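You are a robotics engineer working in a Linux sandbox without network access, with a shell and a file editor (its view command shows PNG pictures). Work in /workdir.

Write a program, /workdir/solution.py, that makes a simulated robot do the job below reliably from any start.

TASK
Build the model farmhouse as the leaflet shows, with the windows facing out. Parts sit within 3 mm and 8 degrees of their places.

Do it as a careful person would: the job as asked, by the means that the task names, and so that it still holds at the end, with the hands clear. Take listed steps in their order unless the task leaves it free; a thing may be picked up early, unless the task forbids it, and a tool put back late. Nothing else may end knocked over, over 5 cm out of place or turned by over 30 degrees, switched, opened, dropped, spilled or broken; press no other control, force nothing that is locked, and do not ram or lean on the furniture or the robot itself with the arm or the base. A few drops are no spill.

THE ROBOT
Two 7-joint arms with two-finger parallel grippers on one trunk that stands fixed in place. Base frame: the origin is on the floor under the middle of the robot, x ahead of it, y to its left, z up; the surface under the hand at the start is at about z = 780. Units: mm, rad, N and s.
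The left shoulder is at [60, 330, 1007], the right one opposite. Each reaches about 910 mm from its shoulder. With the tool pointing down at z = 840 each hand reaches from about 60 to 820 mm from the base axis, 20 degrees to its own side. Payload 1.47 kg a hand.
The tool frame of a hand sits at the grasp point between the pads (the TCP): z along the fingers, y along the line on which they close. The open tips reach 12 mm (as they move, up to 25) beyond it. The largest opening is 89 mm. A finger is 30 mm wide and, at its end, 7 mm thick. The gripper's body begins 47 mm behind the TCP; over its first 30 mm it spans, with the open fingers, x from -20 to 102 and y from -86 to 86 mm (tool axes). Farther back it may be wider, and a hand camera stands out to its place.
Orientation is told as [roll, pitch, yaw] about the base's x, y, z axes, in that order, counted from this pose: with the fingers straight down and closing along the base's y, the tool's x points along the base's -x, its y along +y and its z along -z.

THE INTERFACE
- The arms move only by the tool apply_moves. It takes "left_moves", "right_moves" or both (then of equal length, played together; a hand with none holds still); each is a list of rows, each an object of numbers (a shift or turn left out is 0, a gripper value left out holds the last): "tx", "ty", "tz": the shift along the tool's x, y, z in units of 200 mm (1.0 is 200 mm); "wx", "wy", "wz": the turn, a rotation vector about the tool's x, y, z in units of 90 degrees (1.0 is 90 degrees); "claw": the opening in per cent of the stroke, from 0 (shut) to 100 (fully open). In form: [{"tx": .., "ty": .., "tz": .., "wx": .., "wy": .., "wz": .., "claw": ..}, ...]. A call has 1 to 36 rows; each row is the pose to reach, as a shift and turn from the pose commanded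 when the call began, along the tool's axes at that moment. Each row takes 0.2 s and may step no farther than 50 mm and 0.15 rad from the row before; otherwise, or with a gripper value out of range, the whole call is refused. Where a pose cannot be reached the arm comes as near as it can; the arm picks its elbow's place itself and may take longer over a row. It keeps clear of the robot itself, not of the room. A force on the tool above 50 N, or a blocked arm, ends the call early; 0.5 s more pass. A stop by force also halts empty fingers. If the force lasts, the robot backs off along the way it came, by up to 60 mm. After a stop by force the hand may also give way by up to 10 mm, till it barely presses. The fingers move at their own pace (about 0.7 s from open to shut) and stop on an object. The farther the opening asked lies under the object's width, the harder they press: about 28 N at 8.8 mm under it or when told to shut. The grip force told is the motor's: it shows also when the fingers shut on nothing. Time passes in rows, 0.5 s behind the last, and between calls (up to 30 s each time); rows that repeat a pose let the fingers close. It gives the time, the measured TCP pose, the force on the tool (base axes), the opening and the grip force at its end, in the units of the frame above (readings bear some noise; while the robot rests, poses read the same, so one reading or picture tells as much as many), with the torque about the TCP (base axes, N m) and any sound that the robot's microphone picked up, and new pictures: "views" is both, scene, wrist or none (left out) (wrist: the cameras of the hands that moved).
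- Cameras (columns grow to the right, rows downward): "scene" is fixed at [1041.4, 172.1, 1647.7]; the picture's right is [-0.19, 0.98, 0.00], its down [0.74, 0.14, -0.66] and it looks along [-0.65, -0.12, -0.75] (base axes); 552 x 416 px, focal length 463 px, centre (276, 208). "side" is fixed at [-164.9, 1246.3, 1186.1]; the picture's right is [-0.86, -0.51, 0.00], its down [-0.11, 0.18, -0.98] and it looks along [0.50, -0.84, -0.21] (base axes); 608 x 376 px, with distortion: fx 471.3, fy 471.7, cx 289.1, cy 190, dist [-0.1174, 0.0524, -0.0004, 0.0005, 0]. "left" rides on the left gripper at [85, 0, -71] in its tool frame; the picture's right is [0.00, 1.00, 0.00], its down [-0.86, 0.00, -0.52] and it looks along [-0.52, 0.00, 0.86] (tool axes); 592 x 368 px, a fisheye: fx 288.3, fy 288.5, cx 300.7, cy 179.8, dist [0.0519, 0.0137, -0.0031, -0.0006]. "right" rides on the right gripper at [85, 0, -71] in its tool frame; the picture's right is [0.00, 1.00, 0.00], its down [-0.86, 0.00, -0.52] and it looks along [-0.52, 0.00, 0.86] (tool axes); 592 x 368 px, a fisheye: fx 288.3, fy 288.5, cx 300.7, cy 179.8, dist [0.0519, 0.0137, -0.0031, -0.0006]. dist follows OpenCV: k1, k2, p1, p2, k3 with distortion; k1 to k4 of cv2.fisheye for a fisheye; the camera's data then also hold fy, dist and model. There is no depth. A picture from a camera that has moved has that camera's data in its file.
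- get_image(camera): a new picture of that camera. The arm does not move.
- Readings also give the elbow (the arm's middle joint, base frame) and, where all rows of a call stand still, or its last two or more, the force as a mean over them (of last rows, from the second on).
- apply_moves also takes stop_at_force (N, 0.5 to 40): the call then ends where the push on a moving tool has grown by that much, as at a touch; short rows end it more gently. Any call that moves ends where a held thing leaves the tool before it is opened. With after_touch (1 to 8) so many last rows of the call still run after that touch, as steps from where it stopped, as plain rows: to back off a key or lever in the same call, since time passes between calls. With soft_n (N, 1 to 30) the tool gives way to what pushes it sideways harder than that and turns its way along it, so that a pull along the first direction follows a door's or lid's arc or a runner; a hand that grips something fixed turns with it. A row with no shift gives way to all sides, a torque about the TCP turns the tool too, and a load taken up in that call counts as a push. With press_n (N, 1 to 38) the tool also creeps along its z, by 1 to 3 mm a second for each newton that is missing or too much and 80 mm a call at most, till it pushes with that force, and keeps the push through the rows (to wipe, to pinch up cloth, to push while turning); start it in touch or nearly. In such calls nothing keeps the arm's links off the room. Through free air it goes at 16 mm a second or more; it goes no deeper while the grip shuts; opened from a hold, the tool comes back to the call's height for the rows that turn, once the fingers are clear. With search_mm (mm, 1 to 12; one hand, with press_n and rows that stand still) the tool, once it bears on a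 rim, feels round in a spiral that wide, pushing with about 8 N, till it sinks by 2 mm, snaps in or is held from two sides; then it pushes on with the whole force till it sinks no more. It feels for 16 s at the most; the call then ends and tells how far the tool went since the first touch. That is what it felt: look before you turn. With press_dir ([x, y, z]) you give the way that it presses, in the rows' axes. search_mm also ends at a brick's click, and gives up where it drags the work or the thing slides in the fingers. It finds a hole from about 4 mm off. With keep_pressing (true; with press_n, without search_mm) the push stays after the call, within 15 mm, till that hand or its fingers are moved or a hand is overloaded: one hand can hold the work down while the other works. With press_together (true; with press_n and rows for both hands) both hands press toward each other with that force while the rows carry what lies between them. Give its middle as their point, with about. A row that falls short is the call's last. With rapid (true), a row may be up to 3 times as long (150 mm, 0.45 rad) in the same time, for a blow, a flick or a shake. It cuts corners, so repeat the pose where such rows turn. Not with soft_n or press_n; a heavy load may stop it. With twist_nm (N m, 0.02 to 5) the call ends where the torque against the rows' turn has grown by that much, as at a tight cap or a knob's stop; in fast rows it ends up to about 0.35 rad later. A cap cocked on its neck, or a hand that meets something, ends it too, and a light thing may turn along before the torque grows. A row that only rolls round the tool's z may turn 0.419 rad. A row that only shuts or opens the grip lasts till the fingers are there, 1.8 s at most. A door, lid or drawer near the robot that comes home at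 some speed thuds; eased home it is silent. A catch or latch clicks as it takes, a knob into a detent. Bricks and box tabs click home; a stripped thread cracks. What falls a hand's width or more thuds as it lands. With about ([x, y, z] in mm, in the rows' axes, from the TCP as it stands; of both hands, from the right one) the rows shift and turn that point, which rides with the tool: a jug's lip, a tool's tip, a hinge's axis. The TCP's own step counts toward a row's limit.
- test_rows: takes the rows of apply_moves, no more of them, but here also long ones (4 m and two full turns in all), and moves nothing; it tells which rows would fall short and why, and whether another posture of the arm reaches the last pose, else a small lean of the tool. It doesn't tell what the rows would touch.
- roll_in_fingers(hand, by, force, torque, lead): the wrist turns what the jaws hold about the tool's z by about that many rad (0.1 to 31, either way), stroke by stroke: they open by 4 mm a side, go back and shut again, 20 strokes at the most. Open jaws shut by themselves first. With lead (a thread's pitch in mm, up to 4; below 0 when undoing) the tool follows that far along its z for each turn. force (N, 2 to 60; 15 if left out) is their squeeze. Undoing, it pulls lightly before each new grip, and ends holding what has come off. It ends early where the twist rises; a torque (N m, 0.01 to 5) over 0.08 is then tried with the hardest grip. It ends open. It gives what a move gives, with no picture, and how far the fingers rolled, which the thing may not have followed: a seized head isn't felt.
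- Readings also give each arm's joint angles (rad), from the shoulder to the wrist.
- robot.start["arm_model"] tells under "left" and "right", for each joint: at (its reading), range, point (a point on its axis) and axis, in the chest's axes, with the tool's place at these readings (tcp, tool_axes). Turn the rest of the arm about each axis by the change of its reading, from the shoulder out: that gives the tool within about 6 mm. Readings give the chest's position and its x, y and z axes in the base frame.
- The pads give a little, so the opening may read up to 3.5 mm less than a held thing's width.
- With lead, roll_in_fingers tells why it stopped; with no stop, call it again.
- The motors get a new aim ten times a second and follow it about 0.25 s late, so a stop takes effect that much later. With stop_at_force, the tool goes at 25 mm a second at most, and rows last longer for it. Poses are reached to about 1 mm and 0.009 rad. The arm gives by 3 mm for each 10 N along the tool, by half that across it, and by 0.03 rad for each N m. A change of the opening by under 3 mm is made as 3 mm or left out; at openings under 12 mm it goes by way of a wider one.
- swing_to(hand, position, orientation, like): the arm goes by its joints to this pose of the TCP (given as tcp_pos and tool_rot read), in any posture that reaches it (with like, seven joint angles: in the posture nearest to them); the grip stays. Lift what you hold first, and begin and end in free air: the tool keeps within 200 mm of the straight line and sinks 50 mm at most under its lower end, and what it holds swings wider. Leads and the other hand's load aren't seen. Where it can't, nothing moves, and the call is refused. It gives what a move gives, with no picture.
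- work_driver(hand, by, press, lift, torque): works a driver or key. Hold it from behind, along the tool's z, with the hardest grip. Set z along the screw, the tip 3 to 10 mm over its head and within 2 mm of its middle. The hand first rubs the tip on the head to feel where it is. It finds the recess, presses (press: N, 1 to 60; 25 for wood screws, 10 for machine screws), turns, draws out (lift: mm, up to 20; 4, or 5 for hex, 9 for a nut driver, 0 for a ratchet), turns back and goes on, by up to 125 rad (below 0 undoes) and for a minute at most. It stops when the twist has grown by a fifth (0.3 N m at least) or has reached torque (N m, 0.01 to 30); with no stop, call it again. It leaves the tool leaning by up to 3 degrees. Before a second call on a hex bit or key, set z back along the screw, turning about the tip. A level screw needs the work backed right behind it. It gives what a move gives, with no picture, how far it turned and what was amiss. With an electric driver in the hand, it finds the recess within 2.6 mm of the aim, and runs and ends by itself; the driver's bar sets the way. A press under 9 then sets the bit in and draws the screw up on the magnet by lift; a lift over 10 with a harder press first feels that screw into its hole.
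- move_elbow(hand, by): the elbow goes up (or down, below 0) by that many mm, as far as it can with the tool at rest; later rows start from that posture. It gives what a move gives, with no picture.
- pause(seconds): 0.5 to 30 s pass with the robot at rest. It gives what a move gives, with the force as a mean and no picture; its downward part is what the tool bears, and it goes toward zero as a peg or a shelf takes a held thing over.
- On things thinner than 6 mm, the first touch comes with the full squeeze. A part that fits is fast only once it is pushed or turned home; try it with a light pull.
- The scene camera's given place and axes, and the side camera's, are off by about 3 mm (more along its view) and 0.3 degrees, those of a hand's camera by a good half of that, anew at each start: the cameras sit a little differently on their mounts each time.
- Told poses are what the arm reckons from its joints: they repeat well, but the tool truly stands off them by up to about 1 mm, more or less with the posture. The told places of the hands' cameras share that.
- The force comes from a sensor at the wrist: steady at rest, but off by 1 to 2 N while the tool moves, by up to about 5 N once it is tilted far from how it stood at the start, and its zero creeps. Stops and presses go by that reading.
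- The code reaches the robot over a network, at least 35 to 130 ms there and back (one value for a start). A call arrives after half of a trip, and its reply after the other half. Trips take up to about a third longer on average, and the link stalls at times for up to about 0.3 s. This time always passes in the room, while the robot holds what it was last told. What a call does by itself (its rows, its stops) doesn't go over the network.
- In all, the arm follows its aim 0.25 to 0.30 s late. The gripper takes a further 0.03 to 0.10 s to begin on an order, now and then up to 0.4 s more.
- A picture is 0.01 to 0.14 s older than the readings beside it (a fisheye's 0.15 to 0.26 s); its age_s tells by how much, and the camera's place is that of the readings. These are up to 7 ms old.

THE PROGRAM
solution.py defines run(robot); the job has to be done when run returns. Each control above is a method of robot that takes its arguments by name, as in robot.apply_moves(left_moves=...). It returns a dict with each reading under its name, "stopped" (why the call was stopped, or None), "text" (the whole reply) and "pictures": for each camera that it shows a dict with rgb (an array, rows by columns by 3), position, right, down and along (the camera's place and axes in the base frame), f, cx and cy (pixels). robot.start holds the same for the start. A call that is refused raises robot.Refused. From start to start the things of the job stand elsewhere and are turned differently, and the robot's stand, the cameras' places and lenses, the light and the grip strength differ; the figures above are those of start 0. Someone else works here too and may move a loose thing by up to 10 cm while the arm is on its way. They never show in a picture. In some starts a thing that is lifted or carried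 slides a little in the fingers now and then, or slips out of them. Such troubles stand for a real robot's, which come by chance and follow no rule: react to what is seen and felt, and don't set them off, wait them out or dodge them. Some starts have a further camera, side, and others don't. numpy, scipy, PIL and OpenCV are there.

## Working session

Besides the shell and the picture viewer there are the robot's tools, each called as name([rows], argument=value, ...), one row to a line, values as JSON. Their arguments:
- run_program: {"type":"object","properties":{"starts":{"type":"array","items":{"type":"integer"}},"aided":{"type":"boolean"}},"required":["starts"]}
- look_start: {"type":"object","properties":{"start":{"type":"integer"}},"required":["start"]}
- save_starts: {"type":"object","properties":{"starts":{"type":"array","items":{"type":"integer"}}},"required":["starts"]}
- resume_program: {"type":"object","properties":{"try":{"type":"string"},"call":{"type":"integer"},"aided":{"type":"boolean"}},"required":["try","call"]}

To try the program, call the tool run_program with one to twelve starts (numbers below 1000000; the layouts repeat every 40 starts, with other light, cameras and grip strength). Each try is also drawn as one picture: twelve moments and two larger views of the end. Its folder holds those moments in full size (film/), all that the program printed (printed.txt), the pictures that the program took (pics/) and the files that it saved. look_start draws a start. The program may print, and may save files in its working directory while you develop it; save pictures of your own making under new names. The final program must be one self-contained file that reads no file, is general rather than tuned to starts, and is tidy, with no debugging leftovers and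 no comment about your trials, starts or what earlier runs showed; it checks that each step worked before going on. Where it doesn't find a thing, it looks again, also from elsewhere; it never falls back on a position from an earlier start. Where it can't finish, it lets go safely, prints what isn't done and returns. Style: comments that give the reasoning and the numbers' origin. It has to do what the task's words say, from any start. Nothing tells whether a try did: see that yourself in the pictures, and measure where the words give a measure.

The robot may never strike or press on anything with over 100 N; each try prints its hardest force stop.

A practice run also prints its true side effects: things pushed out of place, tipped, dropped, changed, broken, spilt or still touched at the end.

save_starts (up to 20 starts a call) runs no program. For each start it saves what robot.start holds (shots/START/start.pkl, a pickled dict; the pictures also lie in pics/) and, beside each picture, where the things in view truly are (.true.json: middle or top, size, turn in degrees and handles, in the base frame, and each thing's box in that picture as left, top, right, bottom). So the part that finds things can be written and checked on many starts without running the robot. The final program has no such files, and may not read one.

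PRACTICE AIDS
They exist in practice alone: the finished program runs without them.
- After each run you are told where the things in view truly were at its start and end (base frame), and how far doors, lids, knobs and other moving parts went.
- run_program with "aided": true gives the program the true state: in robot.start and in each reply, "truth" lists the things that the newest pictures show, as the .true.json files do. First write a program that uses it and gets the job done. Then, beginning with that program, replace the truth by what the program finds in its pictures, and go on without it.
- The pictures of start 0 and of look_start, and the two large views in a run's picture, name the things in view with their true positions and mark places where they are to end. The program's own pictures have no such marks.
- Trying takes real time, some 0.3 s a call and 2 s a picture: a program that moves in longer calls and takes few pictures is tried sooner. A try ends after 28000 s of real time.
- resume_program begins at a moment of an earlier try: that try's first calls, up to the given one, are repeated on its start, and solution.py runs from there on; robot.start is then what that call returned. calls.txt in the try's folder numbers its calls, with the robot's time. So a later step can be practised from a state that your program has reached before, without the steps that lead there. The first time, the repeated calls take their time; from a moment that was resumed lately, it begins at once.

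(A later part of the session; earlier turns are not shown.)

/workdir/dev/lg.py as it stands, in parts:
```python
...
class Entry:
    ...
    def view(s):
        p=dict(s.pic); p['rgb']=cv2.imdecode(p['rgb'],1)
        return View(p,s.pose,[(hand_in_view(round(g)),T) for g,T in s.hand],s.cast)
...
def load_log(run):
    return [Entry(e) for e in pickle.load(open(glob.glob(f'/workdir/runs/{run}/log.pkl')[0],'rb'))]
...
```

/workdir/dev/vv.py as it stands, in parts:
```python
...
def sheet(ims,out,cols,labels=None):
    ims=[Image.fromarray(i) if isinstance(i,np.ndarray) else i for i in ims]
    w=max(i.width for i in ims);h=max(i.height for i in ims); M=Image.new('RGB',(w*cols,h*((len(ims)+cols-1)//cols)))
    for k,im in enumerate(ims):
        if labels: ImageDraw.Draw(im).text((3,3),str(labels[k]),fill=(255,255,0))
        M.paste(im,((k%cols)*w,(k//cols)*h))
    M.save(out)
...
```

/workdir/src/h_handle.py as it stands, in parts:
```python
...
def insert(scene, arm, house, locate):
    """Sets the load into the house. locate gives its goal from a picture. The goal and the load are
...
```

```bash
cd /workdir && cat src/h_handle.py
```

```text
# ----------------------------------------------------------------------------------------------
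# Taking a part and setting it down.
# ----------------------------------------------------------------------------------------------
# Shutting 6 mm under a part's width grips with about 20 N, some thirty times the roof's weight.
SQUEEZE = 6
# The longest pins and notches engage over 10 mm.
ENTRY = 12
# How far a part on the ground, one in a hand, and the house may be from where they are thought to be (see fit).
ON_GROUND, IN_AIR, STANDING = (3, 3, 1, 1, 1, 3), (2, 2, 2, 1.5, 1.5, 1.5), (2, 2, 1.5, 0.3, 0.3, 1)


def go(scene, arm, goal, gap=None):
    """Takes the hand to the goal, and gives the picture from there."""
    arrived = scene.travel(arm, goal, gap, look=True)
    if not arrived and not arm.load:
        scene.park(arm)
        arrived = scene.travel(arm, goal, gap, look=True)
    if not arrived:
        arm.refused.append(goal)
        raise Trouble(f'the {arm.name} arm has no way to where it is needed')
    return arm.view


def move(arm, goal, step=15, look=False):
    """A short straight move that ought to be free. Going down, it is still ready to stop at a touch."""
    options = {'stop_at_force': TOUCH} if goal[2, 3] < arm.pose[2, 3] - 10 else {}
    stopped = arm.follow(line(arm.pose, goal, step), look=look, **options)
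    if stopped:
        raise Trouble(f'the {arm.name} arm was stopped ({stopped})')
    return arm.view


def lower(arm, T, start, step, beyond=0):
    """From start mm above T, goes down to T and a little beyond, till it feels a touch; gives how far
    above T it ended. A stop takes 0.25 s, in which rows of 1 mm add 4 N and rows of 2.5 mm add 10 N.
    The joints stick by up to 0.5 mm; that drops out if the move before this one went down too."""
    top = raised(T, start)
    arm.follow([*line(arm.pose, top, 5), top, *line(top, raised(T, -beyond), step)], stop_at_force=2)
    return (arm.pose[:3, 3] - T[:3, 3]) @ (raised(T, 1) - T)[:3, 3]


def confirm(scene, part, view, spread=ON_GROUND):
    """Brings the part's pose up to date with a new picture. If it is not there, it counts as lost."""
    score, T = refine(part.kind, part.pose, [view], scene.solids(part), spread)
    if score > SEEN:
        part.pose = T
    elif not part.trusted:
        scene.lose(part)
        raise Trouble(f'the {part.kind.name} is no longer where it was')
    part.trusted = False


def grasp(scene, plan, spread=ON_GROUND):
    """Shuts the fingers on the part where it is."""
    arm, part, expected = plan.arm, plan.part, plan.part.pose
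    confirm(scene, part, go(scene, arm, stand_off(arm, part.pose @ plan.tool @ plan.lean), plan.gap), spread)
    part.pose = part.kind.settled(part.pose)
    distance, angle = part.kind.misfit(part.pose, expected)
    if distance > 4 or angle > 6:
        raise Trouble(f'the {part.kind.name} lies {distance:.0f} mm and {angle:.0f} degrees from where it was')
    T = part.pose @ plan.tool @ plan.lean
    scene.tried.append(T)
    move(arm, raised(T, 30), 8)
    short = lower(arm, T, 25, 2.5)
    # An early touch, as on a pad of paper beside the part, does no harm if the pads still reach over it.
    tip = apply(arm.pose, [0, 0, tip_of(plan.width)])
    if short > 1.5 and not (short < 9 and apply(part.pose, part.kind.shape.corners)[:, 2].max() > tip[2] + 3.5):
        scene.lose(part)
        raise Trouble(f'the fingers met something {short:.0f} mm above their grip on the {part.kind.name}')
    # The fingers centre the part between them; in their plane it stays where it lay.
    x, _, z = (inv(T) @ arm.pose)[:3, 3]
    arm.set_gap(plan.width - SQUEEZE)
    arm.load, arm.grip, arm.width = part, inv(T @ shift(x, 0, z) @ inv(plan.lean)) @ part.pose, plan.width
    if abs(arm.gap - plan.width) > 3:
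        arm.load = None
        arm.set_gap(plan.gap)
        scene.lose(part)
        raise Trouble(f'the fingers missed the {part.kind.name}')


def see_load(arm):
    """Measures how the load sits in the fingers; False if the picture does not tell. It can only slide and
    turn in the plane of the pads, and now and then it does, so the fit is also begun from several such slides."""
    shape, pads = arm.load.kind.shape, shift(z=tip_of(arm.width) - 7)

    def fitted(slide, spread, reaches):
        start = arm.pose @ pads @ slide @ inv(pads) @ arm.grip
        T = fit([(shape, UPRIGHT)], start, [arm.view], [], np.array(spread), reaches, arm.pose @ pads)
        return agreement(shape, T, [arm.view], []), T

    def worth(item):
        # A fit that lies farther from what was known has to score better, by up to 60 per cent.
        distance, angle = apart(item[1] @ inv(arm.grip) @ pads, arm.pose @ pads)
        return item[0] / min(1 + distance / 50 + angle / 20, 1.6)

    if not arm.holds():
        raise Trouble(f'the {arm.load.kind.name} has left the fingers')
    fits = [fitted(shift(x, 0, z) @ turn(Y, angle), (3, 0.4, 3, 0.3, 6, 0.3), (7, 5, 3, 2, 2))
            for x, z, angle in itertools.product((0, -6, 6), (0, 5), (0, -12, 12))]
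    score, T = max(*fits, *(fitted(shift(z=z), (1, 0.4, 1, 0.3, 1.5, 0.3), (4, 3, 2, 2)) for z in (0, 2.5)), key=worth)
    if score > SEEN / 2:
        arm.load.pose, arm.grip = T, inv(arm.pose) @ T
    return score > SEEN / 2


def release_gap(scene, arm, goal):
    """The opening for letting go of the load at the goal; None if the hand has no room there."""
    return opening(scene, goal @ inv(arm.grip), arm.width, scene.obstacles(arm.load), surface(arm.load.kind.shape, goal), 1)[0]


def release(arm, gap):
    """Lets go and backs off."""
    arm.load = None
    arm.set_gap(gap)
    move(arm, raised(arm.pose, HOVER / 2), 8)
    move(arm, stand_off(arm, raised(arm.pose, -HOVER / 2)))


def set_down(scene, arm, goal):
    """Lays the load on the mat. If it is not clear how it hangs, that is done by feel from higher up."""
    part = arm.load
    go(scene, arm, stand_off(arm, goal @ inv(arm.grip)))
    known = see_load(arm)
    gap = release_gap(scene, arm, goal) or arm.width + 8
    if known:
        move(arm, raised(goal @ inv(arm.grip), 25), 8)
    short = lower(arm, goal @ inv(arm.grip), 6 if known else HOVER, 1.2, 4)
    if known and short > 4:
        raise Trouble(f'something lies where the {part.kind.name} was to be set down')
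    corners = apply(part.pose, part.kind.shape.corners)
    part.pose = part.kind.levelled(part.pose, corners[corners[:, 2].argmin()])
    release(arm, gap)
    confirm(scene, part, arm.look())
    part.pose = part.kind.settled(part.pose)


def drag(scene, part, arm, T, way):
    """Draws the part along the ground by the friction of the shut fingers."""
    confirm(scene, part, go(scene, arm, stand_off(arm, T), 40))
    scene.tried.append(T)
    arm.set_gap(0)
    move(arm, raised(T, 15), 8)
    if lower(arm, T, 8, 1, 6) > -5:
        arm.follow(line(arm.pose, shift(*way) @ arm.pose, 4), press_n=5, press_dir=(-arm.pose[2, :3]).tolist())
    move(arm, stand_off(arm, arm.pose))
    arm.set_gap(40)
    scene.lose(part)


def catch_height(kind):
    """How much too high a part stands that has caught: by a notch or the trough's pit, else by a pin."""
    return COURSE / 2 if kind in (*LOGS, TROUGH) else 8


def feel_rim(arm, T, house):
    """T, corrected in height by a touch: off its place both ways, a log lies on top of the two below.
    It goes 5 mm inward, where a push cannot lever them up, and 9 mm along, away from the balcony."""
    inward = -np.round(unit(apply(inv(house) @ T @ arm.grip, np.zeros(3))[:2]))
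    beside = shift(*house[:3, :2] @ (5 * inward + 9 * np.abs(inward[::-1]))) @ T
    move(arm, raised(beside, ENTRY + 5), 5)
    error = lower(arm, beside, ENTRY + 5, 1, -4) - COURSE
    T = raised(T, error if abs(error) < 4 else 0)
    move(arm, raised(T, ENTRY + 4), 5)
    return T


def straighten(arm, T):
    """Draws the seated load to the middle of its play, which leaves the next part all of its own."""
    for _ in range(3):
        step = difference(T, arm.pose)
        if np.abs(step[:2]).max() > 0.45 or abs(step[5]) > 0.007:
            move(arm, T)


def insert(scene, arm, house, locate):
    """Sets the load into the house. locate gives its goal from a picture. The goal and the load are
    measured in the same picture, so that the errors of arm and camera drop out."""
    def aim():
        if not see_load(arm):
            raise Trouble(f'it is not clear how the {kind.name} sits in the fingers')
        goal = locate(arm.view)
        gap = release_gap(scene, arm, goal)
        if gap is None:
            raise Trouble(f'the fingers have no room to set the {kind.name} in as they hold it')
        return goal, goal @ inv(arm.grip), gap

    kind = arm.load.kind
    # The play is 1 mm each way and nothing is chamfered. After a catch, feel round in steps of a little less.
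    offsets = sorted(0.85 * grid(range(-2, 3), range(-2, 3), 0).reshape(-1, 3), key=np.linalg.norm)
    _, T, _ = aim()
    # With the short lift a log stays in the notch that it has found and draws it along till the other fits too.
    for count, lift in ((9, ENTRY), (9, 2.5), (21, ENTRY)):
        move(arm, raised(T, ENTRY + 10), 8, look=True)
        goal, T, gap = aim()
        if kind in LOGS:
            T = feel_rim(arm, T, house.pose)
        move(arm, raised(T, ENTRY), 5)
        height = ENTRY
        for offset in offsets[:count]:
            height = lower(arm, shift(*goal[:3, :3] @ offset) @ T, min(height + lift, ENTRY), 1, 4)
            if not arm.holds():
                raise Trouble(f'the {kind.name} has left the fingers')
            if height < catch_height(kind) / 2:
                straighten(arm, raised(T, height + 0.5))
                return release(arm, gap)
    raise Trouble(f'the {kind.name} catches on the way into its place')


def is_seated(scene, part, goal, view):
    """Whether the picture shows every corner of the part much nearer its place than a catch would leave it.
    The play allows it 1 mm sideways, so the fit is told that anything more is rather a matter of height."""
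    shape = part.kind.shape
    angle = np.degrees(0.7 / shape.radius)
    fits = [refine(part.kind, T, [view], scene.solids(part), (0.7, 0.7, 2, 3 * angle, 3 * angle, angle))
            for T in (goal, part.pose, shift(z=catch_height(part.kind)) @ goal)]
    score, T = max(fits, key=first)
    if score > SEEN:
        part.pose = T
    errors = apply(T, shape.corners) - apply(goal, shape.corners)
    # Nothing can sink into the house, so a corner that looks too low is half the picture's error.
    errors[errors[:, 2] < 0, 2] /= 2
    return score > SEEN and np.linalg.norm(errors, axis=1).max() < min(0.67 * catch_height(part.kind), 4)
```

```bash
cd /workdir && cat src/i_job.py; cat dev/diag.py
```

```text
# ----------------------------------------------------------------------------------------------
# The job.
# ----------------------------------------------------------------------------------------------
class Builder:
    def __init__(self, robot):
        self.arms = [Arm(robot, name) for name in ('left', 'right')]
        self.arms[0].other, self.arms[1].other = self.arms[::-1]
        self.scene = None
        # What is built so far counts as one part with the base. Of the parts that locate others, the places are kept.
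        self.house, self.places = Part(BASE, None), {BASE: UPRIGHT}
        self.wanted = [kind for kind, _, _ in STEPS]

    # Looking ------------------------------------------------------------------------------------
    def begin(self):
        """Finds the board, from the start poses or else from others as high up, and then the parts."""
        for x, yaw in ((None, 0), (350, 90), (450, 180)):
            for arm in self.arms if x else ():
                arm.follow(line(arm.pose, shift(x, 300 * arm.side, 1150) @ turn(Z, yaw * arm.side) @ DOWN), look=True)
            board = find_board([arm.view for arm in self.arms])
            if board is not None:
                self.scene = Scene(board)
                for arm in self.arms:
                    arm.cast = mat_tone(arm.view, board)
                return
        raise Trouble('the board with the kit is not to be seen')

    def view_from(self, eye, targets):
        """A picture by the nearer hand if it can, higher up if something is in the way; as a list of one or none."""
        for arm in sorted(self.arms, key=lambda arm: -arm.side * eye[1]):
            self.scene.make_ready(arm)
            for higher in (0, 60, 120):
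                view = self.scene.look(arm, eye + higher * Z, targets)
                if view:
                    return [view]
        return []

    def missing(self):
        """The kinds that are still needed and not in the scene, largest first. Windows are told apart later."""
        lacking = (collections.Counter(map(plain, [self.house.kind, *self.wanted]))
                   - collections.Counter(plain(part.kind) for part in self.scene.parts))
        return sorted(lacking.elements(), key=lambda kind: -kind.shape.radius)

    def find(self, views, low, high, fallen=False):
        """Looks in the pictures for all that is missing between two corners."""
        scene = self.scene
        layers = Layers(views, low, high, [(part.kind.shape, part.pose) for part in scene.parts if part is self.house])
        for on_rim, kind in itertools.product((False, True), dict.fromkeys(self.missing())):
            lost, count = [part for part in scene.lost if plain(part.kind) is kind], self.missing().count(kind)
            for T in detect(scene, layers, kind, count, [part.pose for part in lost], fallen and bool(lost), on_rim) if count else ():
                part = next((part for part in lost if max(kind.misfit(T, part.pose)) < 4), None)
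                if part:
                    part.pose, part.trusted = kind.twin_near(T, part.pose), True
                    scene.regain(part)
                else:
                    scene.parts.append(Part(kind, T))
        self.house = next((part for part in scene.parts if part.kind is self.house.kind), self.house)
        scene.lost = [part for part in scene.lost if plain(part.kind) in self.missing()]
        for part in scene.parts:
            self.read_sides(part, views)

    def review(self, parts, views):
        """Whatever the pictures no longer show in its place has been moved, as by a part that fell on it."""
        for part in parts:
            score, T = refine(part.kind, part.pose, views, self.scene.solids(part))
            if score < SEEN:
                self.scene.lose(part)
            elif score > SURE and part is not self.house:
                part.pose = part.kind.settled(T)

    def survey(self, zigzag):
        """Looks over the whole board and the table round it, in a zigzag 235 mm up."""
        scene, board = self.scene, self.scene.board
        field = apply(board, grid(np.linspace(-140, 190, 8), np.linspace(-540, 540, 25), 0).reshape(-1, 3))
        eyes = [apply(board, [(-80, 90)[(k + zigzag) % 2], y, 235]) for k, y in enumerate(np.linspace(-490, 490, 12))]
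        views = [view for eye in sorted(eyes, key=lambda eye: (eye[1] > 0, abs(eye[1])))
                 for view in self.view_from(eye, field[np.linalg.norm(field - eye, axis=1) < 340])]
        self.review(list(scene.parts), views)
        self.find(views, board[:3, 3] - [170, 580, 0], board[:3, 3] + [250, 580, 0])

    def search(self):
        """Looks for what is missing: first round where things were lost, then everywhere."""
        for part in list(self.scene.lost):
            if part in self.scene.lost:
                centre = np.array([*part.middle[:2], MAT_Z])
                targets = centre + grid(*[np.linspace(-110, 110, 7)] * 2, 0).reshape(-1, 3)
                ways = sorted(([-95, 0, 215], [-30, 95, 215], [-30, -95, 215], [75, 60, 215], [75, -60, 215]), key=lambda way: way[1])
                # Over the house the camera has to stand higher, to see what may lie on it.
                beside_house = np.linalg.norm((self.house.middle - centre)[:2]) < 200 and part is not self.house
                eye = centre + beside_house * max(self.house.kind.shape.high[2] - 70, 0) * Z
                views = [view for way in ways for view in self.view_from(eye + way, targets)]
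                self.review([other for other in self.scene.parts if np.linalg.norm((other.middle - centre)[:2]) < 110], views)
                self.find(views, centre - 150, centre + 150, fallen=part is not self.house)
        for zigzag in (0, 1):
            if self.missing():
                self.survey(zigzag)
        # The others are low, or these pictures would have shown them.
        self.scene.lost = [part for part in self.scene.lost if part is self.house]

    def read_sides(self, part, views):
        """Notes which sides of a long beam the pictures show plain, or that it is a window beam."""
        found = [has_windows(part.pose @ side, views, near(part.middle, self.scene.solids(part))) for side in part.unseen]
        if any(found):
            part.kind, part.pose, part.unseen = WINDOW, part.pose @ part.unseen[found.index(True)], []
        else:
            part.unseen = [side for side, windows in zip(part.unseen, found) if windows is None]

    def candidates(self, kind):
        """The loose parts that are surely of this kind; if need be, after a look at more sides of the long beams."""
        def sure():
            windows_known = sum(part.kind is WINDOW for part in self.scene.parts) >= self.wanted.count(WINDOW)
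            return [part for part in self.scene.parts if part.kind is kind and (windows_known or not part.unseen)]

        for part in [part for part in self.scene.parts if part.unseen and plain(kind) is LONG]:
            for side, (out, up) in itertools.product(part.unseen, ((110, 170), (75, 150))):
                normal = -(part.pose @ side)[:3, 1]
                if not sure() and any(side is other for other in part.unseen) and normal[2] > -0.3:
                    self.read_sides(part, self.view_from(part.middle + out * normal * [1, 1, 0] + up * Z, part.middle[None]))
        return sure()

    def track(self, parent, view):
        """Brings the house up to date with a picture, and gives the pose of the part in it that locates the next."""
        loose = self.scene.solids(self.house)
        score, T = refine(self.house.kind, self.house.pose, [view], loose, STANDING)
        if score > SEEN / 2:
            self.house.pose = T
        T = self.house.pose @ self.places[parent]
        if parent is not BASE:
            # That part has 1 mm of play itself, and may have been nudged.
            T = fit([(parent.shape, UPRIGHT)], T, [view], near(T[:3, 3], loose), np.array([1, 1, 0.2, 0.3, 0.3, 0.6]), (3, 2, 2))
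        return T

    # Planning -----------------------------------------------------------------------------------
    def goals(self, kind, parent, place):
        return self.house.pose @ self.places[parent] @ place @ kind.twins

    def best_plan(self, parts, goals, bound=np.inf, askew=(0,)):
        best = None
        for part, arm, angle in itertools.product(parts, self.arms, askew):
            # Changing hands takes a few seconds.
            change = 0.5 * (arm.pose[2, 3] > arm.other.pose[2, 3])
            plan = plan_carry(self.scene, arm, part, goals, bound - change, angle)
            if plan:
                best, bound = plan._replace(cost=plan.cost + change), plan.cost + change
        return best

    def spots(self, part, rest, count):
        """Free places on the mat, between the house and where both arms reach well."""
        places = free_spots(self.scene, part, rest, (self.house.middle + [400, 0, 0]) / 2)
        return [T for poses in itertools.islice(places, count) for T in poses]

    def spot_poses(self, part, rest, count):
        return np.reshape([T for spot in self.spots(part, rest, count) for T in landings(part, spot)], (-1, 4, 4))

    def plan_stage(self, part, goals, bound, askew=(0,), rest=UPRIGHT):
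        """A plan that lays the part on the mat, from where it goes to the goals for less than bound."""
        best, start = None, part.pose
        for spot in self.spots(part, rest, 12):
            part.pose = spot
            onward = self.best_plan([part], goals, bound)
            part.pose = start
            plan = onward and self.best_plan([part], landings(part, spot), 3 * (bound - onward.cost), askew)
            if plan:
                best, bound = plan, onward.cost + plan.cost / 3
                if bound < 2:
                    break
        return best

    # Carrying -----------------------------------------------------------------------------------
    def take(self, plan):
        self.scene.make_ready(plan.arm)
        grasp(self.scene, plan)
        move(plan.arm, stand_off(plan.arm, plan.arm.pose))

    def shift_part(self, plan):
        """Carries out a plan that ends on the mat, if there is one."""
        if plan:
            self.take(plan)
            set_down(self.scene, plan.arm, plan.goal)
        return bool(plan)

    def lay_aside(self, part):
        """Carries the part to a free place, upright if it can. False if that cannot be done."""
        return any(self.shift_part(self.best_plan([part], self.spot_poses(part, rest, 4), askew=ASKEW)) for rest in part.kind.rests)

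    def hand_over(self, part):
        """Stands the part upright on the mat by passing it from hand to hand. False if that cannot be done."""
        scene, goals, plan = self.scene, self.spot_poses(part, UPRIGHT, 4), None
        for arm in self.arms:
            plan = plan_offer(scene, arm, arm.other, part, goals, plan.cost if plan else 40) or plan
        if not plan:
            return False
        giver, taker = plan.arm, plan.arm.other
        self.take(plan)
        go(scene, giver, plan.goal @ plan.tool)
        see_load(giver)
        with offered(scene, part, giver.pose, giver.grip, giver.gap):
            onward = plan_carry(scene, taker, part, goals)
            if not onward:
                raise Trouble(f'the {taker.name} hand cannot take the {part.kind.name} as it is held out')
            grasp(scene, onward, IN_AIR)
        release(giver, giver.width + 8)
        scene.park(giver)
        set_down(scene, taker, onward.goal)
        return True

    def put_down(self, arm):
        """Lays the load on the mat any way that its grip allows, upright if it can, and gives the part."""
        part = arm.load
        self.scene.make_ready(arm)
        for rest in (*part.kind.rests, DOWN @ arm.grip):
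            goals = self.spot_poses(part, rest, 12)
            costs = awkwardness(self.scene, arm, goals @ inv(arm.grip), np.full(len(goals), arm.width)) + np.linspace(0, 2, len(goals))
            for goal in goals[np.argsort(costs)[:np.isfinite(costs).sum()]]:
                if release_gap(self.scene, arm, goal):
                    set_down(self.scene, arm, goal)
                    return part
        raise Trouble(f'there is no place to lay the {part.kind.name} down')

    def ease(self, part, goals):
        """Does one thing that helps with a part that cannot be carried to the goals as it lies. False if nothing does."""
        upright = part.kind.is_upright(part.pose)
        if self.shift_part(self.plan_stage(part, goals, 30)) or not upright and self.hand_over(part):
            return True
        if self.shift_part(self.plan_stage(part, goals, 30, ASKEW[1:])):
            return True
        # A part that lies on its head, points the wrong way or is hard to reach is first laid on its side:
        # so that one hand can stand it up from there or, failing that, just nearer.
        sides = [rest for rest in part.kind.rests[1:] if rest[2, 2] > -0.5 and not upright]
        if any(self.shift_part(self.plan_stage(part, self.spot_poses(part, UPRIGHT, 6), 30, ASKEW, rest)) for rest in sides):
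            return True
        for poses in (self.spot_poses(part, rest, 4) for rest in sides):
            changed = [apart(T, part.pose)[0] > 120 or not part.kind.same_way_up(T, part.pose) for T in poses]
            if self.shift_part(self.best_plan([part], poses[changed], askew=ASKEW)):
                return True
        plan = plan_drag(self.scene, self.arms, part)
        if plan:
            self.scene.make_ready(plan[0])
            drag(self.scene, part, *plan)
            return True
        own = surface(part.kind.shape, part.pose)
        gaps = {other: clearances(other.kind.shape, other.pose, own, 45).min() for other in self.scene.parts
                if other not in (part, self.house)}
        return any(self.lay_aside(other) for other in sorted(gaps, key=gaps.get) if gaps[other] < 45)

    def clear_house(self):
        """Takes away a part that has fallen on or against the house. False if there is none that can be taken."""
        house = self.house
        return any(self.lay_aside(part) or self.hand_over(part) for part in list(self.scene.parts) if part is not house
                   and clearances(house.kind.shape, house.pose, surface(part.kind.shape, part.pose)).min() < 2)

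    def side_views(self, arm, part):
        """Pictures across the part's length and from about 45 degrees, where an end that stands too high shows."""
        size = part.kind.shape.high - part.kind.shape.low
        across = part.pose[:3, np.argmin(size[:2])] if size[:2].max() > 40 else unit(arm.pose[:3, 0] * [1, 1, 0])
        ways = sorted((across, -across), key=lambda way: way @ (self.house.middle - part.middle + 150 * X))
        for (out, up), way in itertools.product(((125, 125), (95, 150), (60, 190)), ways):
            view = self.scene.look(arm, part.middle + out * way + up * Z, surface(part.kind.shape, part.pose)[::20])
            if view:
< truncated 23 characters >iew

    def fit_in(self, plan, parent, place):
        """Carries the load to the house, sets it in, and checks that it sits there."""
        arm, part = plan.arm, plan.part
        as_held = place @ part.kind.twins[np.argmin([apart(plan.goal, T)[1] for T in self.goals(part.kind, parent, place)])]
        confirm(self.scene, self.house, go(self.scene, arm, stand_off(arm, plan.goal @ inv(arm.grip))), STANDING)
        insert(self.scene, arm, self.house, lambda view: self.track(parent, view) @ as_held)
        # The touch has told that it is seated, so one poor picture does not count against it.
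        for view in itertools.islice(self.side_views(arm, part), 3):
            located = self.track(parent, view)
            if is_seated(self.scene, part, located @ as_held, view):
                break
        else:
            self.scene.lose(part)
            raise Trouble(f'the {part.kind.name} does not sit in its place')
        self.places[part.kind] = inv(self.house.pose) @ located @ place
        pieces = self.house.kind.shape.pieces + posed(self.places[part.kind], part.kind.shape.pieces)
        self.house.kind = Kind('house', pieces, spins(1), spacing=3.0, sought=BASE.shape)
        self.scene.parts.remove(part)
        self.wanted.remove(part.kind)
        self.scene.tried.clear()

    def advance(self, kind, parent, place):
        """One move toward having a part of this kind in this place. True when it is there."""
        for arm in self.arms:
            if arm.load:
                # It has given trouble, perhaps because it is not the way up that it was thought to be.
                self.scene.lose(self.put_down(arm))
        if self.scene.lost or all(plain(part.kind) is not plain(kind) for part in self.scene.parts) or self.house.pose is None:
            self.search()
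        if self.house not in self.scene.parts:
            raise Trouble('the house is not to be seen')
        if self.clear_house():
            return False
        parts, goals = self.candidates(kind), self.goals(kind, parent, place)
        direct = self.best_plan(parts, goals)
        # A grasp that costs over 4 is a poor one to fit a part with, so rather take it anew from a better place.
        if direct and (direct.cost < 4 or not any(self.shift_part(self.plan_stage(part, goals, direct.cost - 1)) for part in parts)):
            self.take(direct)
            self.fit_in(direct, parent, place)
            return True
        # A long beam that lies on its side may be lying on windows.
        doubtful = [part for part in self.scene.parts if part.unseen and plain(kind) is LONG and part not in parts]
        if not direct and not any(self.ease(part, goals) for part in parts + doubtful):
            # What was taken for the part may be something else, so look again.
            for part in parts + doubtful or [part for part in self.scene.parts if plain(part.kind) is plain(kind)]:
                self.scene.lose(part)
            raise Trouble(f'no way was found to bring a {kind.name} to its place')
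        return False

    def back_off(self):
        """After trouble: notes what has left the fingers, and lifts the hands clear."""
        for arm in self.arms:
            if arm.load and arm.holds():
                self.scene.regain(arm.load)
            elif arm.load:
                self.scene.lose(arm.load)
                arm.load = None
                arm.set_gap(arm.width + 8)
        for arm, _ in itertools.product(self.arms, range(4)):
            if self.scene.room(arm, arm.pose, arm.gap, self.scene.obstacles(arm.load)) < 20:
                arm.follow(line(arm.pose, stand_off(arm, arm.pose), 8))

    def build(self):
        self.begin()
        for kind, parent, place in STEPS:
            for _ in range(16):
                try:
                    if self.advance(kind, parent, place):
                        break
                except Trouble as trouble:
                    print(trouble)
                    self.back_off()
            else:
                raise Trouble(f'the {kind.name} could not be set in')

    def finish(self):
        """Leaves both hands empty and clear of everything."""
        for arm in self.arms if self.scene else ():
            try:
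                if arm.load:
                    self.put_down(arm)
                self.scene.park(arm)
            except Trouble as trouble:
                print(trouble)
                self.back_off()


def plain(kind):
    return LONG if kind is WINDOW else kind


def run(robot):
    cv2.setNumThreads(1)
    builder = Builder(robot)
    try:
        builder.build()
    except Trouble as trouble:
        print(f'Not done: {trouble}. Still to be set in: {", ".join(kind.name for kind in builder.wanted)}.')
    builder.finish()


# ---- practice diagnostics (never part of the final file) ----
import pickle, time, sys, traceback
_LOG = []; _PECKS = []; _T0 = time.time(); _NOW = [0.0, 0]
_F = open('diag.txt', 'w')
_print = print
def _say(*a): _print('[%4.0f|%3d]' % tuple(_NOW), *a, flush=True, file=_F)
def print(*a):
    _say('!!', *a); _print('[%d]' % _NOW[1], *a)
def _r(v, n=1): return ' '.join('%.*f' % (n, x) for x in np.ravel(v))
def _d(A, B):
    s = difference(A, B); return _r(s[:3]) + ' / ' + _r(np.degrees(s[3:]))
def _wrap(name, before=None, after=None, owner=None):
    space = globals() if owner is None else None
    f = space[name] if space else getattr(owner, name)
    def g(*a, **k):
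        c = before(*a, **k) if before else None
        r = f(*a, **k)
        if after: after(c, r, *a, **k)
        return r
    if space: space[name] = g
    else: setattr(owner, name, g)
_SC = [0]; _B = [None]; _GOAL = [None]
_wrap('agreement', after=lambda c, r, *a, **k: _SC.__setitem__(0, r))
_wrap('__init__', after=lambda c, r, self, robot: _B.__setitem__(0, self), owner=Builder)
_conf = confirm
def confirm(scene, part, view, *a):
    P = part.pose; _keep(view, 'confirm', part)
    try: _conf(scene, part, view, *a)
    finally: _say('  confirm', part.kind.name, '%.2f' % _SC[0], _d(part.pose @ shift(*part.kind.shape.middle), P @ shift(*part.kind.shape.middle)))
_sl = see_load
def see_load(arm):
    G = arm.grip; _keep(arm.view, 'load', arm.load)
    try: return _sl(arm)
    finally: _say('  load %.2f' % agreement(arm.load.kind.shape, arm.load.pose, [arm.view], []), _d(arm.grip @ shift(*arm.load.kind.shape.middle), G @ shift(*arm.load.kind.shape.middle)), 'gap', arm.gap)
def _before_track(self, parent, view):
    _keep(view, 'track', self.house); return self.house.pose, self.house.pose @ self.places[parent]
_wrap('track', before=_before_track, after=lambda c, r, self, parent, view: _say('  track %.2f' % _SC[0], _d(self.house.pose, c[0]), *(() if parent is BASE else ('parent', _d(r, self.house.pose @ self.places[parent])))), owner=Builder)
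def _keep(view, what, part):
    scene = _B[0].scene
    _LOG.append(dict(call=_NOW[1], what=what, pic=view._pic, pose=view.pose, cast=view.cast, hand=[(view._gap, T) for _, T in view.blockers], board=scene.board, step=20 - len(_B[0].wanted),
                     parts=[(p.kind.name, p.pose, p.kind.shape.pieces if p.kind.name in ('house', 'hand') else None) for p in scene.parts], index=scene.parts.index(part) if part in scene.parts else None,
                     lost=[(p.kind.name, p.pose, p.kind.shape.pieces if p.kind.name == 'house' else None) for p in scene.lost]))
def _after_read(c, r, self, reply):
    if self.view:
        p = reply['pictures'][self.name]; self.view._gap = self.gap
        self.view._pic = {**{k: p[k] for k in ('f', 'fy', 'cx', 'cy', 'dist')}, 'rgb': cv2.imencode('.png', np.asarray(p['rgb']))[1]}
_wrap('read', after=_after_read, owner=Arm)
_wrap('release_gap', before=lambda scene, arm, goal: _GOAL.__setitem__(0, goal))
_IN = [False]
_ins = insert
def insert(*a):
    _IN[0] = True
    try: return _ins(*a)
    finally: _IN[0] = False
def _after_lower(c, r, arm, T, *a):
    if _IN[0]:
        aim = _GOAL[0] @ inv(arm.grip); off = difference(arm.pose, aim)
        _PECKS.append(dict(kind=arm.load.kind.name, step=20 - len(_B[0].wanted), arm=arm.name, height=r, aim=aim, pose=arm.pose, goal=_GOAL[0], house=_B[0].house.pose, text=_LAST[0], force=arm.force))
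        _say('  peck %.1f' % r, 'tool-xy', _r(off[:2] @ np.array([unit(aim[:2, 0]), unit(aim[:2, 1])]).T), 'yaw', _r(np.degrees(off[5])), (_LAST[0] or '-')[11:17])
    else: _say('  lower %.1f' % r, 'off', _d(arm.pose, raised(T, r)), 'F', _r(arm.force), (_LAST[0] or '-')[:17])
_wrap('lower', after=_after_lower)
def _plan(p):
    T = p.part.pose @ p.tool @ p.lean; U = p.goal @ p.tool
    return '%s %s at %s cost %.1f gap %.0f tilt %.0f/%.0f lean %.0f tip %s -> %s' % (p.arm.name, p.part.kind.name, _r(p.part.middle, 0), p.cost, p.gap, angle_of(-T[2, 2]), angle_of(-U[2, 2]), apart(p.lean, UPRIGHT)[1], _r(apply(p.tool, [0, 0, tip_of(p.width)]), 0), _r(p.goal[:3, 3], 0))
_wrap('grasp', before=lambda scene, plan, *a: _say('GRASP', _plan(plan), 'real %.0f' % (time.time() - _T0)))
_wrap('find', before=lambda self, views, *a, **k: [_keep(v, 'find', None) for v in views], after=lambda c, r, self, views, *a, **k: _say('FIND', len(views), 'views; missing', [k.name for k in self.missing()]), owner=Builder)
_wrap('fit_in', after=lambda c, r, self, plan, parent, place: _say('PLACED', plan.part.kind.name, 'seen off by', _d(inv(self.house.pose) @ plan.part.kind.twin_near(plan.part.pose, self.house.pose @ self.places[plan.part.kind]), self.places[plan.part.kind]), 'house', _r(self.house.pose[:3, 3]), _r(heading(self.house.pose[:3, 0]))), owner=Builder)
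_wrap('hand_over', before=lambda self, part: _say('HANDOVER?', part.kind.name), owner=Builder)
_wrap('ease', before=lambda self, part, goals: _say('EASE', part.kind.name, _r(part.middle, 0), 'up', _r(part.pose[2, :3], 2)), owner=Builder)
_cs = is_seated
def is_seated(scene, part, goal, view):
    _keep(view, 'seat', part); _LOG[-1]['goal'] = goal
    r = _cs(scene, part, goal, view)
    c = part.kind.shape.corners; d = apply(part.pose, c) - apply(goal, c)
    _say('  seat' if r else '!! seat', part.kind.name, '%.2f' % agreement(part.kind.shape, part.pose, [view], scene.solids(part)), 'max %.1f z %.1f..%.1f' % (np.linalg.norm(d, axis=1).max(), d[:, 2].min(), d[:, 2].max()), 'slant %.0f' % angle_of(unit(view.eye - part.middle)[2]))
    return r
_dt = detect
def detect(scene, layers, kind, wanted, last, fallen, on_rim):
    t = time.process_time(); r = _dt(scene, layers, kind, wanted, last, fallen, on_rim)
    if last or on_rim: _say('DETECT', kind.name, 'cpu %.0f' % (time.process_time() - t), *['%.2f at %s up %s' % (refine(kind, T, layers.views, scene.solids())[0], _r(apply(T, kind.shape.middle), 0), _r(T[2, :3], 2)) for T in r])
    return r
import os
_START = int(os.getcwd().split('start')[-1]) if 'start' in os.getcwd() else -1
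_fr = feel_rim
def feel_rim(arm, T, inward):
    _IN[0] = False
    try: U = _fr(arm, T, inward)
    finally: _IN[0] = True
    _say('  rim %.1f' % (U[2, 3] - T[2, 3])); return U
_wrap('straighten', before=lambda arm, T: (arm.pose, _NOW[1]), after=lambda c, r, arm, T: _say('  straight', _NOW[1] - c[1], _d(c[0], T), '->', _d(arm.pose, T), 'F', _r(arm.force)))
_DROP = set(range(20)) if _START >= 1000 else set()
_RNG = np.random.default_rng(max(_START, 0))
_fi = Builder.fit_in
def _fit_in(self, plan, parent, place):
    step = 20 - len(self.wanted); arm = plan.arm
    if step in _DROP and _RNG.random() < 0.5:
        _DROP.remove(step)
        poses = self.scene.route(arm, stand_off(arm, plan.goal @ inv(arm.grip)), arm.gap)
        if poses is not None:
            arm.follow(poses[:max(1, int(len(poses) * _RNG.uniform(0.4, 1.05)))])
            _say('!! FORCED DROP', plan.part.kind.name, _r(plan.part.middle, 0), 'house', _r(self.house.middle, 0))
            arm.set_gap(arm.width + 6); arm.set_gap(arm.width - 6)
            raise Trouble('dropped')
    return _fi(self, plan, parent, place)
Builder.fit_in = _fit_in
_LAST = [None]
def _after_follow(c, r, self, *a, **k):
    if np.linalg.norm(self.force) > 6: _say('!! FORCE', self.name, _r(self.force), 'at', _r(self.pose[:3, 3], 0), 'tilt %.0f' % angle_of(-self.pose[2, 2]))
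_wrap('follow', after=_after_follow, owner=Arm)
_run = run
def run(robot):
    for name in ('apply_moves', 'test_rows', 'swing_to', 'pause', 'move_elbow'):
        def g(_f=getattr(robot, name), _n=name, **k):
            r = _f(**k); _NOW[1] += 1
            if 'time_s' in r: _NOW[0] = r['time_s']
            if _n == 'apply_moves':
                _LAST[0] = r['stopped']
                if r['stopped'] and 'stop_at_force' not in k: _say('  STOPPED', r['stopped'])
            if _n == 'test_rows' and 'every row is in reach' not in r['text']: _say('  test_rows:', r['text'][:230].replace('\n', ' '))
            return r
        setattr(robot, name, g)
    try: _run(robot)
    except Exception:
        _say('CRASH', traceback.format_exc()); raise
    finally:
        _say('END real %.0f cpu %.0f' % (time.time() - _T0, time.process_time())); pickle.dump(_LOG, open('log.pkl', 'wb')); pickle.dump(_PECKS, open('pecks.pkl', 'wb'))
_wrap('drag', before=lambda scene, part, arm, T, way: _say('DRAG', part.kind.name, _r(part.middle, 0), arm.name, 'by', _r(way, 0), 'tilt %.0f' % angle_of(-T[2, 2])))
_wrap('swing', before=lambda self, goal: self.swivel, after=lambda c, r, self, goal: _say('  swing', self.name, '%.0f -> %.0f' % (c, self.swivel), _d(self.pose, goal)), owner=Arm)
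```

```bash
cd /workdir && ls runs | tail -14 && grep -v test_rows runs/029_start1021/diag.txt | grep -n -A75 -m1 'EASE short beam 54' | cut -c1-200; cat dev/tdet.py; cat dev/lg.py; cat dev/toffer.py
```

```text
028_start1015
028_start1016
028_start1028
028_start13
028_start24
028_start6
029_start1002
029_start1004
029_start1008
029_start1009
029_start1012
029_start1017
029_start1021
029_start1028
288:[1104|497] EASE short beam 544 -28 808 up -0.00 1.00 0.00
289-[1104|497] HANDOVER? short beam
290-[1135|500]   swing left 69 -> -12 -0.2 -0.4 -0.3 / -0.1 0.0 -0.0
291-[1135|500] DRAG short beam 544 -28 808 right by -11 28 0 tilt 40
292-[1135|500] !! the right arm has no way to where it is needed
293-[1135|500] HANDOVER? short beam
294-[1135|500] EASE short beam 544 -28 808 up -0.00 1.00 0.00
295-[1135|500] HANDOVER? short beam
296-[1135|500] DRAG short beam 544 -28 808 left by -11 28 0 tilt 40
297-[1163|502]   confirm short beam 0.64 0.7 -0.2 0.7 / 0.0 0.0 -0.0
298-[1165|504] !! the left arm was stopped (stopped in row 2 (left hand): the force on the tool changed by as much as was asked; the commanded pose now lies on the row's line, as far along as the tool
299-[1167|505] HANDOVER? short beam
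300-[1167|505] EASE short beam 545 -28 808 up 0.00 1.00 0.00
301-[1167|505] HANDOVER? short beam
302-[1167|505] DRAG short beam 545 -28 808 left by -21 21 0 tilt 40
303-[1189|507]   confirm short beam 0.41 -0.2 1.5 0.1 / 0.0 0.0 -1.9
304-[1192|509] !! the left arm was stopped (stopped in row 3 (left hand): the force on the tool changed by as much as was asked; the commanded pose now lies on the row's line, as far along as the tool
305-[1194|510] HANDOVER? short beam
306-[1194|510] EASE short beam 545 -26 808 up 0.00 1.00 0.00
307-[1194|510] HANDOVER? short beam
308-[1194|510] DRAG short beam 545 -26 808 left by -11 28 0 tilt 40
309-[1215|512]   confirm short beam 0.43 -0.1 0.2 0.3 / -0.0 -0.1 -0.2
310-[1218|514] !! the left arm was stopped (stopped in row 3 (left hand): the force on the tool changed by as much as was asked; the commanded pose now lies on the row's line, as far along as the tool
311-[1220|515] HANDOVER? short beam
312-[1220|515] EASE short beam 545 -26 809 up -0.00 1.00 0.00
313-[1220|515] HANDOVER? short beam
314-[1220|515] DRAG short beam 545 -26 809 left by -11 28 0 tilt 40
315-[1245|517]   confirm short beam 0.35 -1.0 -0.3 0.3 / 0.0 -0.1 -0.0
316-[1247|519] !! the left arm was stopped (stopped in row 3 (left hand): the force on the tool changed by as much as was asked; the commanded pose now lies on the row's line, as far along as the tool
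317-[1249|520] HANDOVER? short beam
318-[1249|520] EASE short beam 544 -27 809 up -0.00 1.00 0.00
319-[1249|520] HANDOVER? short beam
320-[1249|520] !! no way was found to bring a short beam to its place
321-[1303|534] DETECT house cpu 30 0.37 at 564 -103 844 up -0.01 -0.02 1.00
322-[1303|534] DETECT short beam cpu 8 0.64 at 560 -29 808 up 0.00 1.00 -0.00
323-[1303|534] FIND 5 views; missing []
324-[1303|534] HANDOVER? short beam
325-[1303|534] EASE short beam 560 -29 808 up 0.00 1.00 -0.00
326-[1303|534] HANDOVER? short beam
327-[1303|534] DRAG short beam 560 -29 808 left by -21 21 0 tilt 40
328-[1335|536]   confirm short beam 0.74 0.3 0.0 0.3 / -0.0 -0.1 -0.3
329-[1338|538] !! the left arm was stopped (stopped in row 3 (left hand): the force on the tool changed by as much as was asked; the commanded pose now lies on the row's line, as far along as the tool
330-[1340|539] HANDOVER? short beam
331-[1340|539] EASE short beam 560 -29 808 up -0.00 1.00 0.00
332-[1340|539] HANDOVER? short beam
333-[1340|539] DRAG short beam 560 -29 808 left by -21 21 0 tilt 40
334-[1362|541]   confirm short beam 0.76 -0.2 -0.3 0.4 / 0.0 -0.2 -0.0
335-[1366|543] !! the left arm was stopped (stopped in row 5 (left hand): the force on the tool changed by as much as was asked; the commanded pose now lies on the row's line, as far along as the tool
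336-[1370|545] HANDOVER? short beam
337-[1370|545] EASE short beam 560 -29 809 up -0.01 1.00 0.00
338-[1370|545] HANDOVER? short beam
339-[1370|545] !! no way was found to bring a short beam to its place
340-[1412|556]   swing right -38 -> -13 0.6 0.8 -0.1 / -0.1 0.1 -0.0
341-[1421|560] DETECT short beam cpu 12 0.66 at 560 -29 808 up 0.00 1.00 -0.00
342-[1421|560] FIND 5 views; missing []
343-[1421|560] HANDOVER? short beam
344-[1421|560] EASE short beam 560 -29 808 up 0.00 1.00 -0.00
345-[1421|560] HANDOVER? short beam
346-[1421|560] !! no way was found to bring a short beam to its place
347-[1475|571]   swing right -158 -> -14 0.5 -0.5 0.0 / 0.2 -0.1 0.1
348-[1484|575] DETECT short beam cpu 12 0.65 at 560 -29 808 up 0.00 1.00 0.00
349-[1484|575] FIND 5 views; missing []
350-[1484|575] HANDOVER? short beam
351-[1484|575] EASE short beam 560 -29 808 up 0.00 1.00 0.00
352-[1484|575] HANDOVER? short beam
353-[1484|575] !! no way was found to bring a short beam to its place
354-[1521|578]   swing left -36 -> -19 0.2 0.1 -0.5 / 0.0 0.0 0.0
355-[1539|587]   swing right -67 -> -13 -0.4 0.2 -0.4 / -0.1 0.1 -0.2
356-[1547|591] DETECT short beam cpu 12 0.67 at 559 -29 808 up 0.00 1.00 -0.00
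357-[1547|591] FIND 5 views; missing []
358-[1547|591] HANDOVER? short beam
359-[1547|591] EASE short beam 559 -29 808 up 0.00 1.00 -0.00
360-[1547|591] HANDOVER? short beam
361-[1547|591] !! no way was found to bring a short beam to its place
362-[1584|594]   swing left -41 -> -8 0.2 -0.7 -0.2 / 0.0 0.2 0.0
363-[1603|603]   swing right -160 -> -14 0.5 0.0 0.3 / 0.1 -0.1 -0.0
import sys; sys.path.insert(0,'/workdir/dev')
from lg import *
# tdet.py run[:call] ...: redoes each local search of these runs
for a in sys.argv[1:]:
    run,*calls=a.split(':'); L=load_log(run)
    for call in map(int,calls) if calls else sorted({e.call for e in L if e.what=='find'}):
        E=[e for e in L if e.what=='find' and e.call==call]
        if len(E)>5 or not getattr(E[0],'lost',None): continue
        views=[e.view for e in E]; sc=E[0].scene; name,last,_=E[0].lost[0]
        if name in('house','base'): continue
        kind=plain(KINDS[name]); c=apply(last,kind.shape.middle); t=time.process_time()
        lay=Layers(views,c-150,c+150,[(p.kind.shape,p.pose) for p in sc.parts if p.kind.name in('house','base')])
        r=detect(sc,lay,kind,1,[last],True,False)
        old=[l.strip()[10:90] for l in open(f'/workdir/runs/{run}/diag.txt') if 'DETECT' in l and int(l.split('|')[1].split(']')[0])==call]
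        print(run,call,name,*['%.2f %s %s'%(refine(kind,T,views,sc.solids())[0],apply(T,kind.shape.middle).round(),T[2,:3].round(2)) for T in r],'cpu %.0f'%(time.process_time()-t),'| was',old[-1:] ,flush=True)
import sys; sys.path.insert(0,'/workdir/dev')
from lib import *
KINDS={k.name:k for k in KIT+[WINDOW]}
class Entry:
    def __init__(s,e):
        s.__dict__.update(e); s.e=e
    def view(s):
        p=dict(s.pic); p['rgb']=cv2.imdecode(p['rgb'],1)
        return View(p,s.pose,[(hand_in_view(round(g)),T) for g,T in s.hand],s.cast)
    def scene(s):
        sc=Scene(s.board); sc.parts=[Part(KINDS[n] if pcs is None else Kind(n,pcs,spins(1),spacing=3.0),T) for n,T,pcs in s.parts]; return sc
    @property
    def part(s): return s.scene.parts[s.index]
    @property
    def name(s): return s.parts[s.index][0] if s.index is not None else None
    @property
    def tool(s): return s.hand[0][1]
def load_log(run):
    return [Entry(e) for e in pickle.load(open(glob.glob(f'/workdir/runs/{run}/log.pkl')[0],'rb'))]
if __name__=='__main__':
    # lg.py run call[,call..] [half] [scale]
    L=load_log(sys.argv[1]); half=int(sys.argv[3]) if len(sys.argv)>3 else 110; sc=float(sys.argv[4]) if len(sys.argv)>4 else 2; ims=[]; labels=[]
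    for c in map(int,sys.argv[2].split(',')):
        e=[e for e in L if e.call==c][0]; v=e.view
        if half: ims.append(overlay(v,[(e.part.kind.shape,e.part.pose)] if len(sys.argv)>5 else [],e.scene.solids(e.part),centre=e.part.middle,half=(half,half),sc=sc))
        else: ims.append(Image.fromarray(v.rgb).rotate(180))
        labels.append(f'{c} {e.what} {e.name}')
    sheet(ims,'/tmp/a.png',min(len(ims),max(1,1400//ims[0].width)),labels)
import sys; sys.path.insert(0,'/workdir/dev')
from lg import *
def arms_of(s):
    class R: start=pickle.load(open(f'/workdir/shots/{s}/start.pkl','rb'))
    return [Arm(R,h) for h in('left','right')]
def builder_of(s,e):
    class R: start=pickle.load(open(f'/workdir/shots/{s}/start.pkl','rb'))
    b=Builder(R); b.scene=e.scene; b.house=[p for p in b.scene.parts if p.kind.name in('house','base')][0]; return b
if __name__=='__main__':
  for s,call in ((1,0),(2,0)):
    L=load_log(f'015_start{s}'); e=[e for e in L if e.what=='seat'][-1]; b=builder_of(s,e); sc=b.scene
    part=[p for p in sc.parts if not p.kind.is_upright(p.pose)][0]
    goals=b.spot_poses(part,UPRIGHT,4); print(s,part.kind.name,len(goals))
    for giver in b.arms:
        taker=giver.other
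        ps=list(itertools.islice(pickups(sc,giver,part),16)); print(giver.name,len(ps))
        for spin in spins(2):
            tool = shift(400, 0, 1000) @ turn(X, -45 * giver.side) @ spin @ DOWN
            print('  z',tool[:3,2].round(2),'x',tool[:3,0].round(2),'strain',giver.strain(tool),[np.round(v) for v in giver.posture(tool)[:3]],'room',sc.room(giver,tool,25,sc.obstacles(part)))
        for p in ps[:6]: print('   ',round(p.cost,2),p.tool[:3,3].round(),p.tool[:3,2].round(2),p.tool[:3,1].round(2))
```

```bash
cd /workdir && for s in 1009 1012; do echo == $s; grep -v test_rows runs/029_start$s/diag.txt | grep -A8 'FORCED DROP roof' | cut -c1-170; done; rm -f /tmp/a.png; cat > /tmp/v.py <<'E'
import sys; sys.path.insert(0,'/workdir/dev')
from lg import *
ims=[];lab=[]
for run,call in (('029_start1009',779),('029_start1012',1309),('029_start1002',1047),('029_start1008',548)):
    E=[e for e in load_log(run) if e.what=='find' and e.call==call]
    for e in E[:5:2]:
        ims.append(Image.fromarray(e.view.rgb).rotate(180).resize((474,294))); lab.append(f'{run} {call}')
sheet(ims,'/tmp/a.png',3,lab)
E
python /tmp/v.py
```

```text
== 1009
[1558|764] !! FORCED DROP roof 431 -46 1009 house 402 49 861
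[1560|766] !! dropped
[1580|779] DETECT house cpu 15
[1580|779] DETECT roof cpu 24
[1580|779] DETECT house cpu 5
[1580|779] DETECT roof cpu 5
[1580|779] FIND 5 views; missing ['house', 'roof']
[1666|810] DETECT house cpu 7 0.34 at 402 50 861 up 0.02 -0.01 1.00
[1666|810] DETECT roof cpu 1
== 1012
[2686|1296] !! FORCED DROP roof 416 -140 1006 house 401 -100 860
[2688|1298] !! dropped
[2704|1309] DETECT roof cpu 28
[2704|1309] DETECT roof cpu 12
[2704|1309] DETECT spire cpu 0
[2704|1309] FIND 5 views; missing ['roof', 'spire']
[2764|1326]   swing right -37 -> -14 0.0 -0.4 -0.2 / -0.1 0.1 0.1
[2782|1336] DETECT roof cpu 5
[2782|1336] DETECT roof cpu 6
```

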